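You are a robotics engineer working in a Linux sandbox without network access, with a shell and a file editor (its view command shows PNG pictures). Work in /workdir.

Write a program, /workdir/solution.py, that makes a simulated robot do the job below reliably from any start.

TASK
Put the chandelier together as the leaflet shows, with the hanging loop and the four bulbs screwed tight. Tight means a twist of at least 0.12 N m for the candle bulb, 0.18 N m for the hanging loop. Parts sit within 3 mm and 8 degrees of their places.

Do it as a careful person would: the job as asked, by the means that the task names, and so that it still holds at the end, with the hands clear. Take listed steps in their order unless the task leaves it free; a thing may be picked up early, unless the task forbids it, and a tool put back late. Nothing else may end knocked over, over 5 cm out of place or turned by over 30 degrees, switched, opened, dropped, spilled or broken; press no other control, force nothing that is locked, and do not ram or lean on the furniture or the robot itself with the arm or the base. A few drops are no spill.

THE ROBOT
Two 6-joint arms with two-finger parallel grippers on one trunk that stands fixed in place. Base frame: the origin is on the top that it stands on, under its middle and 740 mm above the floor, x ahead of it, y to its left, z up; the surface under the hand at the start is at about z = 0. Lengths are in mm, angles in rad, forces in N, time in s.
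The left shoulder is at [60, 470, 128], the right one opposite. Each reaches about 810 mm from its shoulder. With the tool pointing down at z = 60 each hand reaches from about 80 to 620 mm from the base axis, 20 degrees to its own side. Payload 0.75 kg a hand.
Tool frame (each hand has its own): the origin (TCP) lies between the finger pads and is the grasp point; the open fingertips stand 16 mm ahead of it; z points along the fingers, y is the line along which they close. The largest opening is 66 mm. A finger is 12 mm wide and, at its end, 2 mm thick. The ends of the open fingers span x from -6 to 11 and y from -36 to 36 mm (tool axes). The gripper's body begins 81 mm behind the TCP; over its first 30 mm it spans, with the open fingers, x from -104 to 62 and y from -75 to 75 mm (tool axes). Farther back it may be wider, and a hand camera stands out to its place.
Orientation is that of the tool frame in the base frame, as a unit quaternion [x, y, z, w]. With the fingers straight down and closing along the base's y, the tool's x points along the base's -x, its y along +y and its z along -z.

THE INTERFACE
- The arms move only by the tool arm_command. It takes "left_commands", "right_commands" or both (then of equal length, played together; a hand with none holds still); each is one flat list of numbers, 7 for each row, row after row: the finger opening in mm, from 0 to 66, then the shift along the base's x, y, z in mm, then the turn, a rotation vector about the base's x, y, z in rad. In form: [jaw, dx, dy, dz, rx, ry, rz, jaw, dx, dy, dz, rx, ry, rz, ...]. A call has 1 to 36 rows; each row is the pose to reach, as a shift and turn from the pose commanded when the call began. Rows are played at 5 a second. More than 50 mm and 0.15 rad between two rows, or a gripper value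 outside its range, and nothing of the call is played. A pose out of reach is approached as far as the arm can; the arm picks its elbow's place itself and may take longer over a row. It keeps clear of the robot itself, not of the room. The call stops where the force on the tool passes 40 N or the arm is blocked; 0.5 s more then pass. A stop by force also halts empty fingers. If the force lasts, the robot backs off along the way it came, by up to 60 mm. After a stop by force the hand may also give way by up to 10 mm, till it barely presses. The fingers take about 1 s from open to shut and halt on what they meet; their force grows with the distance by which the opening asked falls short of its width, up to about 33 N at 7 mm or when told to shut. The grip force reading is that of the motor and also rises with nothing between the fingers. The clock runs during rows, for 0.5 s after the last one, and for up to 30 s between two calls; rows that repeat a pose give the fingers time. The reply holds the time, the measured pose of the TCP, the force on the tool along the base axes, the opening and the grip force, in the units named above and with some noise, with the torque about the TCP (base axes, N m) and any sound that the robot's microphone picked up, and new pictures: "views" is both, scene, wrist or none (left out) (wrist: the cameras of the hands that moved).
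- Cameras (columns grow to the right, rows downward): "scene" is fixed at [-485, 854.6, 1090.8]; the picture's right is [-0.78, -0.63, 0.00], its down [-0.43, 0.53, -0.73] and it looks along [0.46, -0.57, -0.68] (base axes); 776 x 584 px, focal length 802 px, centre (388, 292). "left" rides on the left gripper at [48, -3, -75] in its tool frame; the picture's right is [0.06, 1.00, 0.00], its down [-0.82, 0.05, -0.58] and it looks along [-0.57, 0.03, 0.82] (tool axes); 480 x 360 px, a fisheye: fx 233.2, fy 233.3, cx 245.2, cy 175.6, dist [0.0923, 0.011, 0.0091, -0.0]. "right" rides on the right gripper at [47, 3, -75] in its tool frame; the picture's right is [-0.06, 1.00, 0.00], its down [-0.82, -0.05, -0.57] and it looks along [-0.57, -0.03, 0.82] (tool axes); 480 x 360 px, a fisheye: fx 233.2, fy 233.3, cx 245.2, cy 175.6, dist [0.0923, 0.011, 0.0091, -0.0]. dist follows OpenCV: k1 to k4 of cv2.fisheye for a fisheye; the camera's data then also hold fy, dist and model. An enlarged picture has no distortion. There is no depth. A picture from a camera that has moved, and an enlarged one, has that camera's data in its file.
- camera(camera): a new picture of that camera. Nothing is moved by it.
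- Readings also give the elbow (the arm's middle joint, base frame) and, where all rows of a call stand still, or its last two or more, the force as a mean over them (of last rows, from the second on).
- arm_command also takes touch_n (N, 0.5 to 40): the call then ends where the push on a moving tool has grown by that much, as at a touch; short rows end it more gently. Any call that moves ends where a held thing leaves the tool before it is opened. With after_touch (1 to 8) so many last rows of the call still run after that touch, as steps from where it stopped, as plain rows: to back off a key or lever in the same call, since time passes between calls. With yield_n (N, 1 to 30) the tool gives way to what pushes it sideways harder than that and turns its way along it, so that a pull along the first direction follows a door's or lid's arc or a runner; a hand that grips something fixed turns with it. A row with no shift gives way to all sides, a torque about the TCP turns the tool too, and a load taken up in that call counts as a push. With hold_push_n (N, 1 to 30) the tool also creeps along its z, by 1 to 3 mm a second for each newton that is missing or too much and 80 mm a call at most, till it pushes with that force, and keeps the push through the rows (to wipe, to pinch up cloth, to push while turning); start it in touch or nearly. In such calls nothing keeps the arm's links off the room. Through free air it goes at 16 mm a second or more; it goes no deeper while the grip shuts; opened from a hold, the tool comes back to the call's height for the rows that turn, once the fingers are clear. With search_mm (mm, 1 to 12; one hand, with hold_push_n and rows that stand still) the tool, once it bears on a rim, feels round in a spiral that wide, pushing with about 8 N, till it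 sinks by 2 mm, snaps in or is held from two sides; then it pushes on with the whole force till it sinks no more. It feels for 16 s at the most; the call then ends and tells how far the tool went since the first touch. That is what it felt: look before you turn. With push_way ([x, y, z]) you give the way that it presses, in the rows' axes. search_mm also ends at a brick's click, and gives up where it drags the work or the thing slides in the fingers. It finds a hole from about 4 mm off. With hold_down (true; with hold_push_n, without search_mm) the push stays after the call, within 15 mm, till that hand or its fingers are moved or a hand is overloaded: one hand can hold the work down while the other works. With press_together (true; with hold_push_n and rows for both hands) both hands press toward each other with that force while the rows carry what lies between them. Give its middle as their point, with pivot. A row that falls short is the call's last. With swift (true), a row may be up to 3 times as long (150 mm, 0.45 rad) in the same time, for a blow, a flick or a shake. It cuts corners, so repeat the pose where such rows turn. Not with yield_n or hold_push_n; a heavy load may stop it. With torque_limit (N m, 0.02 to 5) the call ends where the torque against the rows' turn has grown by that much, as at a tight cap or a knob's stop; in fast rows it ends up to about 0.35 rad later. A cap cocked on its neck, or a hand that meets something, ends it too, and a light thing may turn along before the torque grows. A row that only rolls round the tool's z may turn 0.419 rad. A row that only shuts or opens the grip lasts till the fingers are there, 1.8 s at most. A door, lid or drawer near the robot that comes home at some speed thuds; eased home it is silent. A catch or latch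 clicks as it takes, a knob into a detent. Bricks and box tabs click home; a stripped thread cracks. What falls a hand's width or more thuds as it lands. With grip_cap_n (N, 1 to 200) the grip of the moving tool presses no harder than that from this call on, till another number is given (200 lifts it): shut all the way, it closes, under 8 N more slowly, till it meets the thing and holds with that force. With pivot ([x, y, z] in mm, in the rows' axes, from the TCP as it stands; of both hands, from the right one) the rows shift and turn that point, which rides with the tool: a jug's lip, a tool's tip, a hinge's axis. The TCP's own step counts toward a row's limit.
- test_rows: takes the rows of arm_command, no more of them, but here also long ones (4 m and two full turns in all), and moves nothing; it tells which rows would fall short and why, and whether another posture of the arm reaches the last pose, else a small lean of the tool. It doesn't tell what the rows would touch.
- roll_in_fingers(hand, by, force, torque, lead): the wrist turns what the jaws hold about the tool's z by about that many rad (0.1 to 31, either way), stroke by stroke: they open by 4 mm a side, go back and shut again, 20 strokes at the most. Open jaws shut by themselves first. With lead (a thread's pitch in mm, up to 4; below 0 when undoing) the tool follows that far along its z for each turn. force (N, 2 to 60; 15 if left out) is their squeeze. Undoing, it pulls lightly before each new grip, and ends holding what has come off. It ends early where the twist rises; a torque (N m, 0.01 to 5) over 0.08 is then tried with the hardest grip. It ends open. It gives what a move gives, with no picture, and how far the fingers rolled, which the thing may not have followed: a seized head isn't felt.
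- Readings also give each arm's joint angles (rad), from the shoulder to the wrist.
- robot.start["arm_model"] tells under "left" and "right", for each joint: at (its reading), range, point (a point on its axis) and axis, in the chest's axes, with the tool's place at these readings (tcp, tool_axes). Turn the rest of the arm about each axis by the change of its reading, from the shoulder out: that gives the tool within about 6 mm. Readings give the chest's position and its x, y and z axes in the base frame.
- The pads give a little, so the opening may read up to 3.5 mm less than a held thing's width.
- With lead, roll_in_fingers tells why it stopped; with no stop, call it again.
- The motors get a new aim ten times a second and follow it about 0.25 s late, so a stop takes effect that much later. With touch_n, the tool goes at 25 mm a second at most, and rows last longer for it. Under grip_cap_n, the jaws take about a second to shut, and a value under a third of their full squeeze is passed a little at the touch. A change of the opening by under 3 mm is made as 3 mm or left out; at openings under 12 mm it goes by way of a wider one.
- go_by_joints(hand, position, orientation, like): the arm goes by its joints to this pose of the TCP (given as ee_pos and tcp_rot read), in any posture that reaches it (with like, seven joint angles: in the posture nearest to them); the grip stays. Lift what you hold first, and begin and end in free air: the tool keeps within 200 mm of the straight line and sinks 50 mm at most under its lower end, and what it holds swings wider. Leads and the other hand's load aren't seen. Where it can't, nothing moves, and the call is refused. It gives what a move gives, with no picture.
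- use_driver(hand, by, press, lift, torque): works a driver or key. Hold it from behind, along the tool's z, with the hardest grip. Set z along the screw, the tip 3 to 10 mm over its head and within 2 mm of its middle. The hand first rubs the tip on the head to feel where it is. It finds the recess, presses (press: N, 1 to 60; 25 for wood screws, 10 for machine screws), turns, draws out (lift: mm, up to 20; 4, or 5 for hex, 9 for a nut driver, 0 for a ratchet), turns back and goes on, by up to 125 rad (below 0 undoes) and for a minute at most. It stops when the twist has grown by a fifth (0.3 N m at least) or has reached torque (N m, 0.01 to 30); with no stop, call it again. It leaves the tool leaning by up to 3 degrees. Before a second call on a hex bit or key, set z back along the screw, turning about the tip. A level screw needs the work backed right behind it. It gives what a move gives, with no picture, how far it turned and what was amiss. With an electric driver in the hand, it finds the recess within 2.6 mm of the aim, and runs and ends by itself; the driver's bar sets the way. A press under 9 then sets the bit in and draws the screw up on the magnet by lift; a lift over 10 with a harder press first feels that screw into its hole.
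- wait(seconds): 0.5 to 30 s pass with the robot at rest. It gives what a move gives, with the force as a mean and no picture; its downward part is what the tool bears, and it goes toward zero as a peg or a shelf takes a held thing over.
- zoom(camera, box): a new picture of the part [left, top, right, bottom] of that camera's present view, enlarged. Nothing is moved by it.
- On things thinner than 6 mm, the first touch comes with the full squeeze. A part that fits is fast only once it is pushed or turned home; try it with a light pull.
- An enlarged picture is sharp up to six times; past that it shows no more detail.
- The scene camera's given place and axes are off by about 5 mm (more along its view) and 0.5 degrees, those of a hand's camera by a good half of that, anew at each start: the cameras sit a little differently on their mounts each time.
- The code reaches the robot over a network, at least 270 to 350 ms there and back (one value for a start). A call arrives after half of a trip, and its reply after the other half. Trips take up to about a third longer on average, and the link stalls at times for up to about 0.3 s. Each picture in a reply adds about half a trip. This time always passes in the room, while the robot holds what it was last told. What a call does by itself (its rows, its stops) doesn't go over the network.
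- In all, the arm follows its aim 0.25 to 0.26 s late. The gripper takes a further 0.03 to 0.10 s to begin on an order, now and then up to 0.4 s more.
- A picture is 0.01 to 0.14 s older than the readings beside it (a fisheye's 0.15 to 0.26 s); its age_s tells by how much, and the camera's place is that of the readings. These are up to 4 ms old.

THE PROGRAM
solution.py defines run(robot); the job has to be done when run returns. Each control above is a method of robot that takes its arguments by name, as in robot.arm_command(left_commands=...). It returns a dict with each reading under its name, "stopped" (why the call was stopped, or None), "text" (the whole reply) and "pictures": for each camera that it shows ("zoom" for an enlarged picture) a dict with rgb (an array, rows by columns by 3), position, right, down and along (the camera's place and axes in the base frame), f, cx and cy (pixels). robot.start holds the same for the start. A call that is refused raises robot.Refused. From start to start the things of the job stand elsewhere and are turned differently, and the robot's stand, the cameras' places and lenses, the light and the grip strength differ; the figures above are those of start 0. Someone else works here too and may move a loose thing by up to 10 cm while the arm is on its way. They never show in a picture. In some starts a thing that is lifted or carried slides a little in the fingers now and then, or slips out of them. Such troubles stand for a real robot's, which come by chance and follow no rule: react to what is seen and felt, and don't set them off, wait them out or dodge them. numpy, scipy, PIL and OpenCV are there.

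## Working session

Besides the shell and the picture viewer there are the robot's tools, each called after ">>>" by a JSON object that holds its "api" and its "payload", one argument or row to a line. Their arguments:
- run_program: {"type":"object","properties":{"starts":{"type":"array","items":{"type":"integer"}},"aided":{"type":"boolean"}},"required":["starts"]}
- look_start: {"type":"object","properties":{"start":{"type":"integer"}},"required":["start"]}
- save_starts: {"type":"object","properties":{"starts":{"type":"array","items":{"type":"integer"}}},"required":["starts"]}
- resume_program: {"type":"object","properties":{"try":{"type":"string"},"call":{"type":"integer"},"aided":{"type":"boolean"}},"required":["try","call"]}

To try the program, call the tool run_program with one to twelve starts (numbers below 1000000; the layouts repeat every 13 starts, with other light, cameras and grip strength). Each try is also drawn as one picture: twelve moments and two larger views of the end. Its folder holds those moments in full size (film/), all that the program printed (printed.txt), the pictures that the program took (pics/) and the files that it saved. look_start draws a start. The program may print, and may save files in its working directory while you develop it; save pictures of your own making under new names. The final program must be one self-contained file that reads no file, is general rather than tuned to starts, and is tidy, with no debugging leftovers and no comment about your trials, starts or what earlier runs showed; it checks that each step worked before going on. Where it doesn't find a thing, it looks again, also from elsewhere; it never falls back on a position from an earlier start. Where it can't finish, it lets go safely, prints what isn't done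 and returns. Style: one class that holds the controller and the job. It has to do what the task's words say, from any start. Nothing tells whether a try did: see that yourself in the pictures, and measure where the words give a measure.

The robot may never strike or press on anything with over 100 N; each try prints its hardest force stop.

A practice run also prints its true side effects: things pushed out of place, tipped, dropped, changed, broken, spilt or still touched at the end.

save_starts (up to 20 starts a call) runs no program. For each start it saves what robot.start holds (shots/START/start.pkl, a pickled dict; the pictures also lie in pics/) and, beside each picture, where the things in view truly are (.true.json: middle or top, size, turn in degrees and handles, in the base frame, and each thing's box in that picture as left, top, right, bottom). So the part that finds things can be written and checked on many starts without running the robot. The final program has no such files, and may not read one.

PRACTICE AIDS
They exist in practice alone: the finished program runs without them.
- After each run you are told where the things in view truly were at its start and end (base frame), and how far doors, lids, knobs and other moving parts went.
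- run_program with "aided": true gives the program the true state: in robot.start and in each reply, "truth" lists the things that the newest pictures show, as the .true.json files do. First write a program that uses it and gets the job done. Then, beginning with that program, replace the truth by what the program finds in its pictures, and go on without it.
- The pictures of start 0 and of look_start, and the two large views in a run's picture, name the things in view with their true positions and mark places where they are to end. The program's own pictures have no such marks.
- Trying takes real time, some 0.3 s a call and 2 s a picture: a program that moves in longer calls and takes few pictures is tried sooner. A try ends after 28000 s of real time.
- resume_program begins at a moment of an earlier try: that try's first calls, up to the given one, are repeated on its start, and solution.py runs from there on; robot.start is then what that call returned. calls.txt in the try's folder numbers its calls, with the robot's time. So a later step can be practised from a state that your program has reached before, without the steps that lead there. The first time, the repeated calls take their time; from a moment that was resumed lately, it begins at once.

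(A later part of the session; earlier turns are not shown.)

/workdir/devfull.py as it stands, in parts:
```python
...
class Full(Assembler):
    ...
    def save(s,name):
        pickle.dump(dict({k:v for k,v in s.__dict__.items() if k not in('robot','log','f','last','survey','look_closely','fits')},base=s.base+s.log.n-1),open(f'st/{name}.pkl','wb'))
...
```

View /workdir/tmp/a.png

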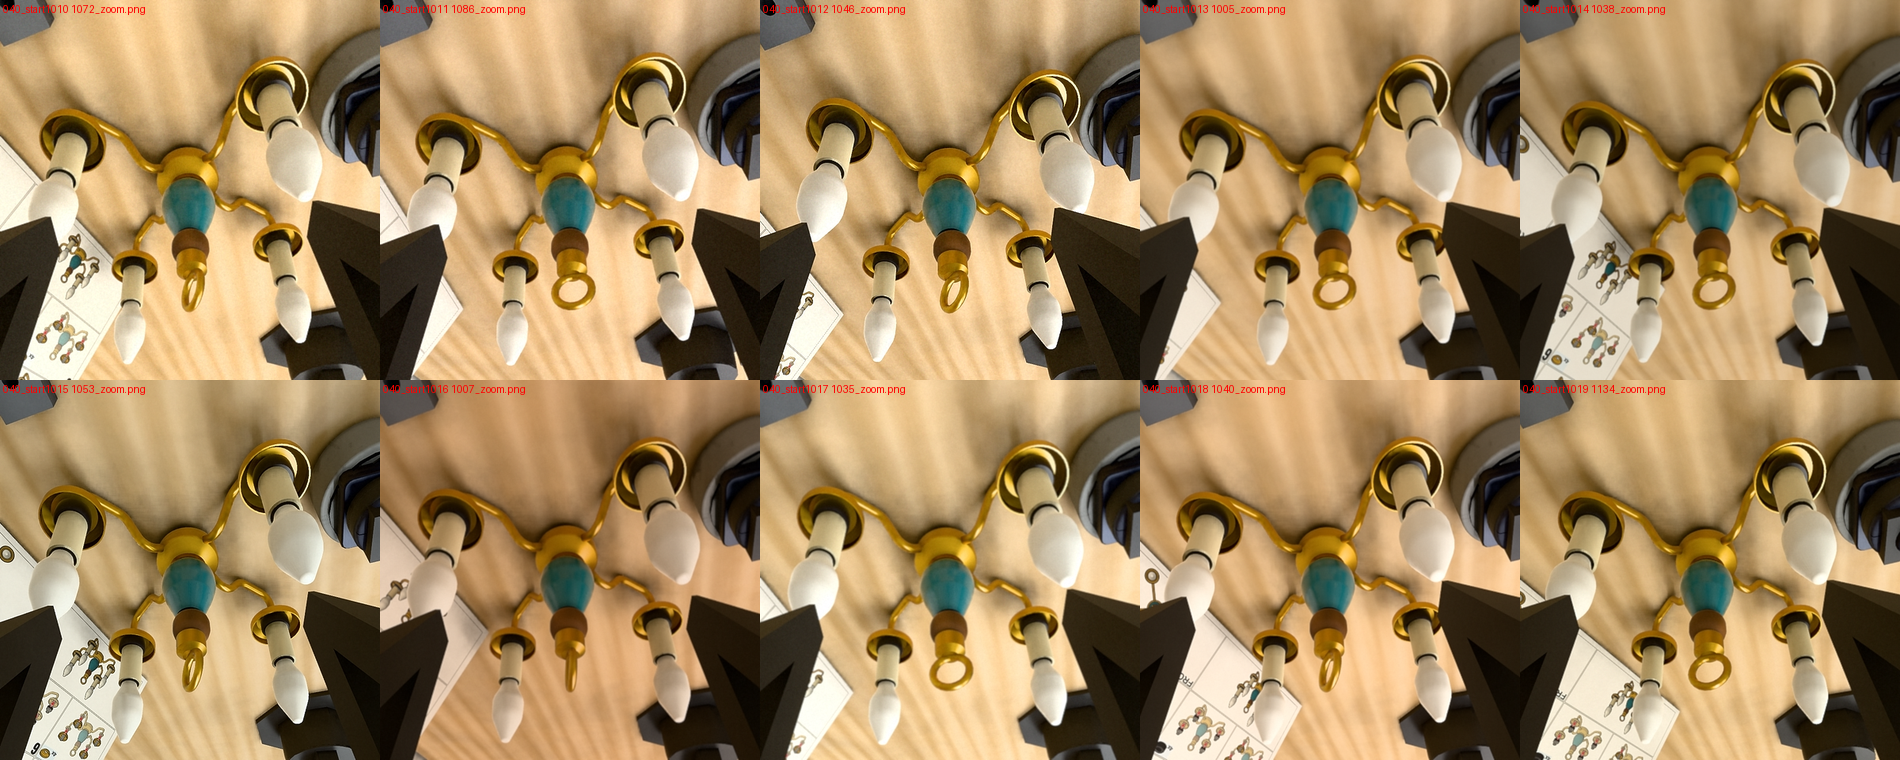

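```bash
cd /workdir && cat > tmp/around.py <<'E'
import sys,glob
from PIL import Image, ImageDraw
rows=[]
for spec in sys.argv[2:]:
    s,c=spec.split(':'); c=int(c); d=f'/workdir/runs/{s}'
    calls=[l.split() for l in open(d+'/calls.txt')]
    shots=[(int(l[0]),l[1]) for l in calls if l[3] in('camera','zoom')]
    files=sorted([f for f in glob.glob(d+'/pics/*.png') if not f.split('/')[-1].startswith('000_')],key=lambda f:int(f.split('/')[-1].split('_')[0]))
    assert len(files)==len(shots),(len(files),len(shots))
    k=sum(n<c for n,_ in shots); rows.append([(files[j],f'{s[-4:]} call {shots[j][0]} t{shots[j][1]}') for j in (k-3,k-2,k-1,k,k+6,k+7)])
    print(s,c,' | '.join(' '.join(l) for l in calls[c-7:c+1]))
S=300; W=Image.new('RGB',(S*6,S*len(rows))); D=ImageDraw.Draw(W)
for r,row in enumerate(rows):
    for j,(f,t) in enumerate(row):
        im=Image.open(f).convert('RGB'); im.thumbnail((S,S)); W.paste(im,(j*S,r*S)); D.text((j*S+3,r*S+3),t,fill=(255,0,0))
W.save(sys.argv[1])
E
python3 tmp/around.py tmp/a.png 040_start1011:358 040_start1012:364 040_start1015:83 040_start1019:248 040_start1019:357 040_start1019:524
```

```text
040_start1011 358 352 910.2 s arm_command | 353 910.6 s camera | 354 911.3 s zoom | 355 913.2 s arm_command | 356 914.8 s arm_command | 357 916.9 s arm_command | 358 918.4 s wait | 359 921.0 s arm_command
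040_start1012 364 358 927.6 s zoom | 359 929.0 s test_rows | 360 937.3 s arm_command | 361 940.3 s arm_command | 362 940.7 s camera | 363 941.2 s zoom | 364 942.8 s wait | 365 945.4 s arm_command
040_start1015 83 77 227.0 s zoom | 78 228.1 s test_rows | 79 236.2 s arm_command | 80 237.5 s arm_command | 81 237.9 s camera | 82 238.5 s zoom | 83 240.1 s wait | 84 242.8 s arm_command
040_start1019 248 242 674.1 s arm_command | 243 675.9 s arm_command | 244 676.2 s zoom | 245 678.4 s arm_command | 246 681.2 s arm_command | 247 684.5 s arm_command | 248 685.8 s wait | 249 688.0 s arm_command
040_start1019 357 351 954.3 s zoom | 352 956.3 s arm_command | 353 957.9 s arm_command | 354 959.7 s arm_command | 355 962.7 s arm_command | 356 965.8 s arm_command | 357 967.1 s wait | 358 969.4 s arm_command
040_start1019 524 518 1359.3 s arm_command | 519 1359.6 s zoom | 520 1360.1 s zoom | 521 1364.4 s arm_command | 522 1364.7 s zoom | 523 1365.2 s zoom | 524 1366.9 s wait | 525 1375.1 s arm_command
```

View /workdir/tmp/a.png

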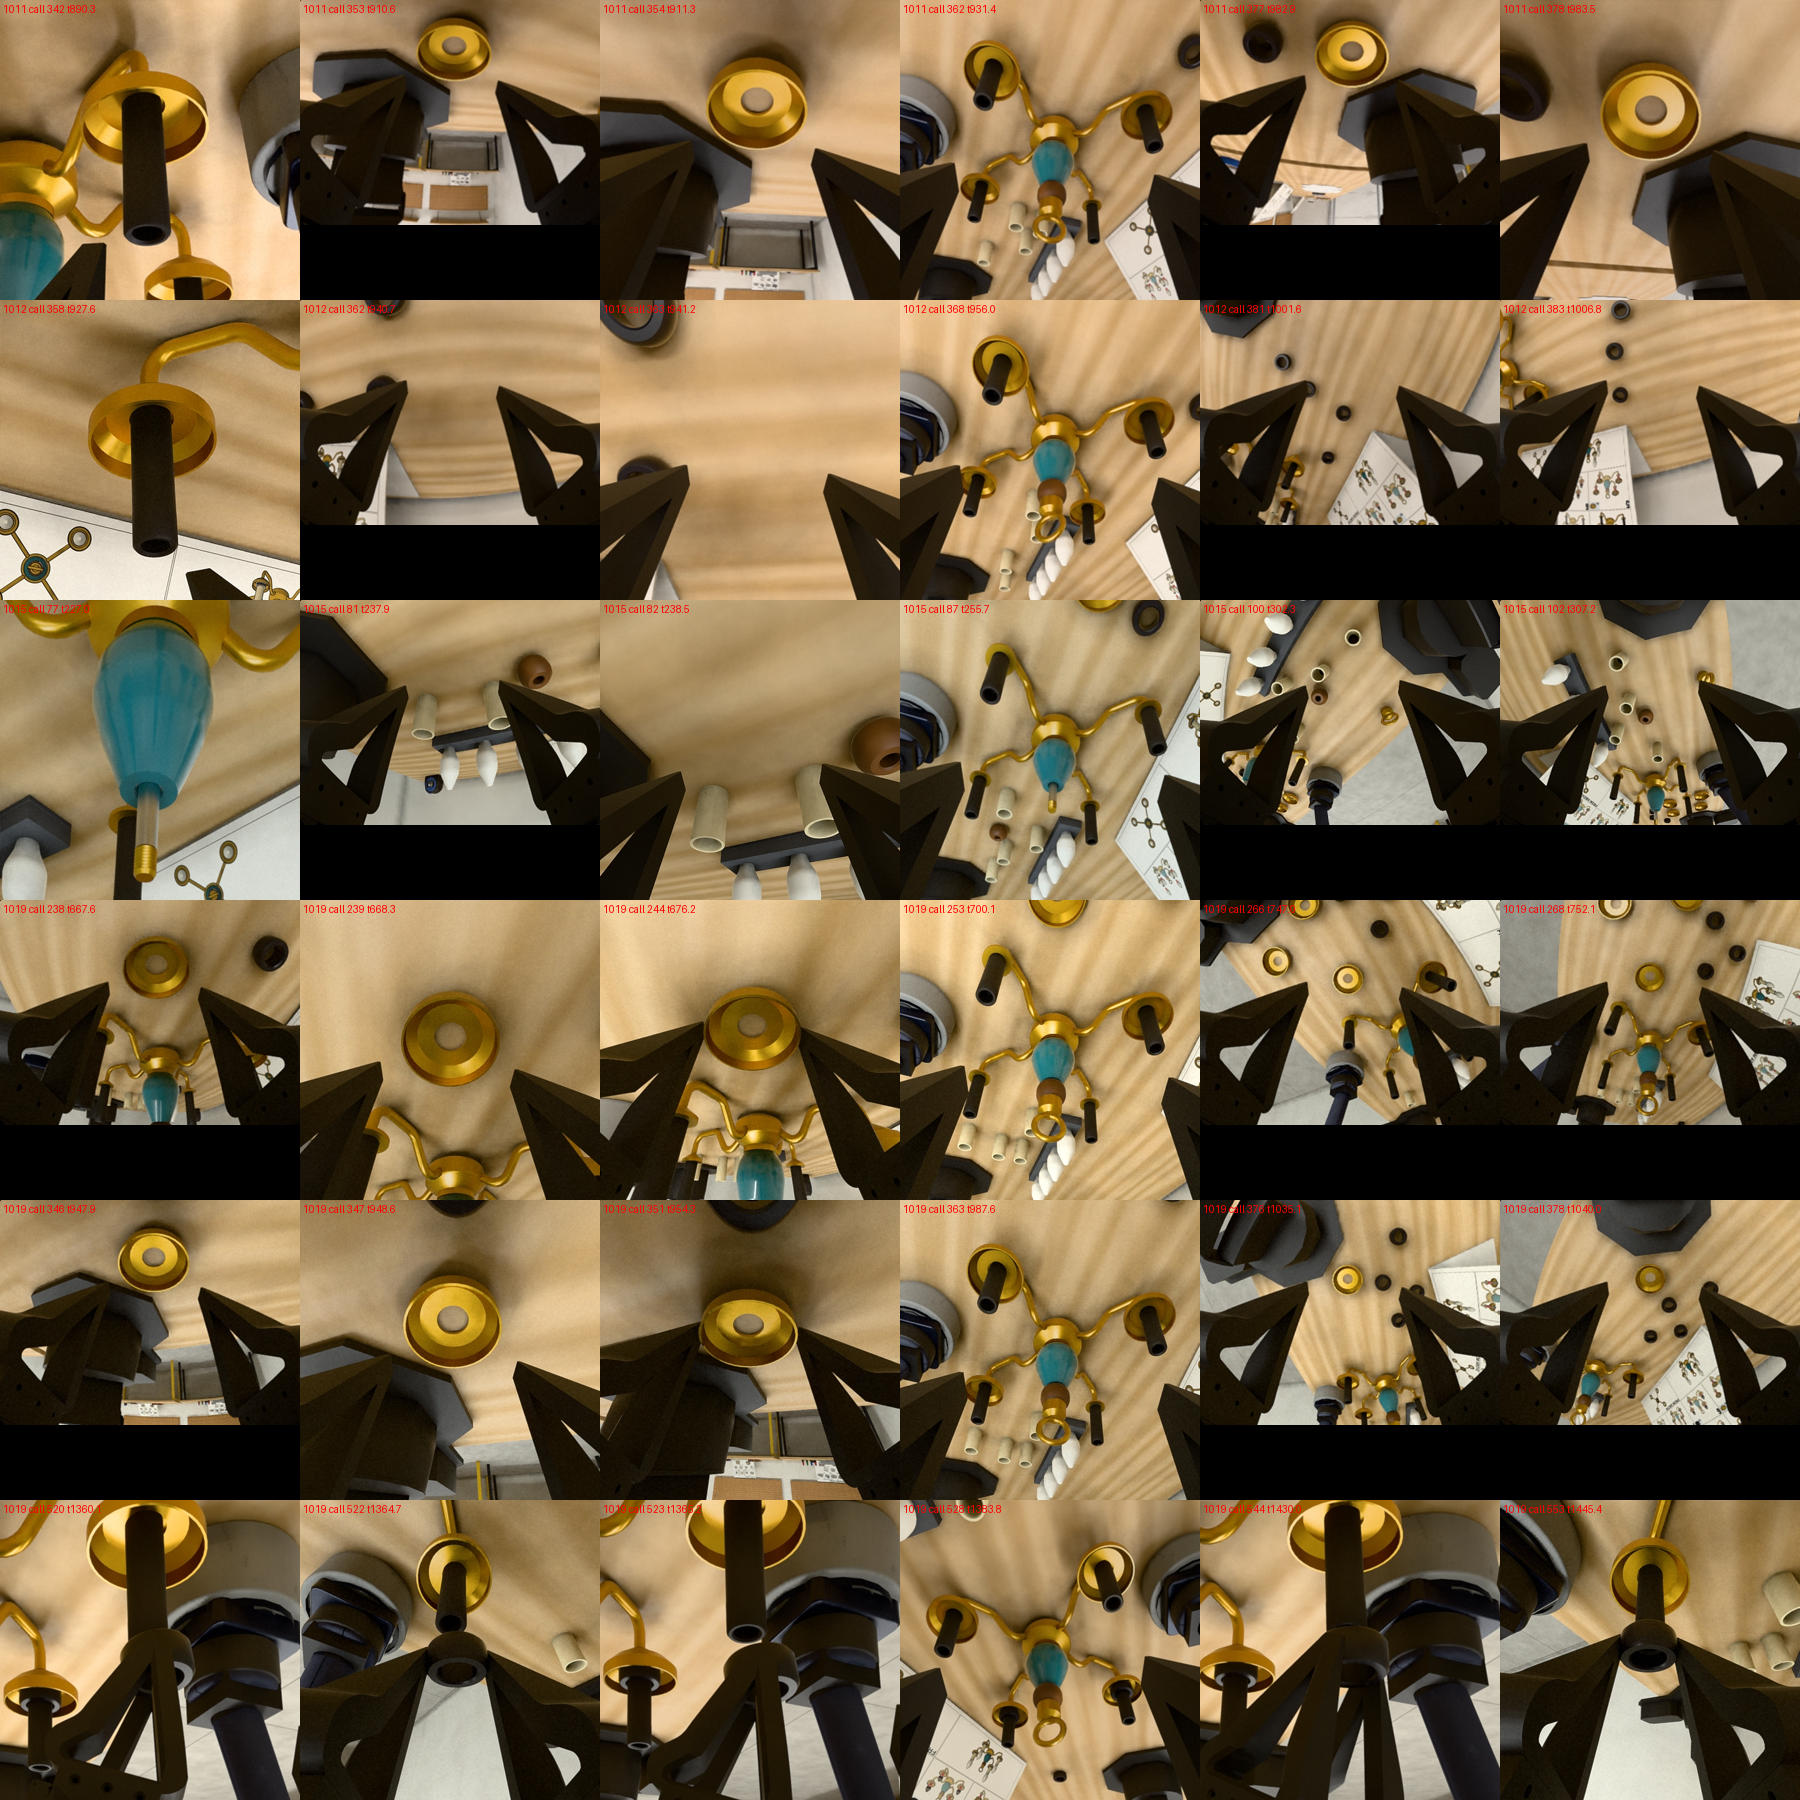

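```bash
cd /workdir && cmp solution.py runs/040_start1019/solution.py && echo "identical to the tested file"; grep -n "^import\|^from\|^class \|^def run" solution.py; grep -n -i "open(\|pickle\|truth\|imread\|\.load(\|trial\|debug\|start [0-9]\|sleep" solution.py; grep -n "print(" solution.py; wc -l solution.py
```

```text
identical to the tested file
7:from itertools import islice
8:from types import SimpleNamespace as Record
10:import cv2
11:import numpy as np
12:from scipy.linalg import block_diag
13:from scipy.ndimage import maximum_filter1d
14:from scipy.spatial.transform import Rotation
593:class Setback(Exception):
597:class DeadEnd(Exception):
601:class Assembler:
1902:def run(robot):
1725:        print(f"The {seat.kind} is screwed home with {twist:.2f} N m.")
1877:                print(f"Setback: {setback}.")
1895:            print(f"Giving up: {reason}.")
1899:        print("Not done: " + ", ".join(left) + "." if left else "The chandelier is put together.")
1903 solution.py
```

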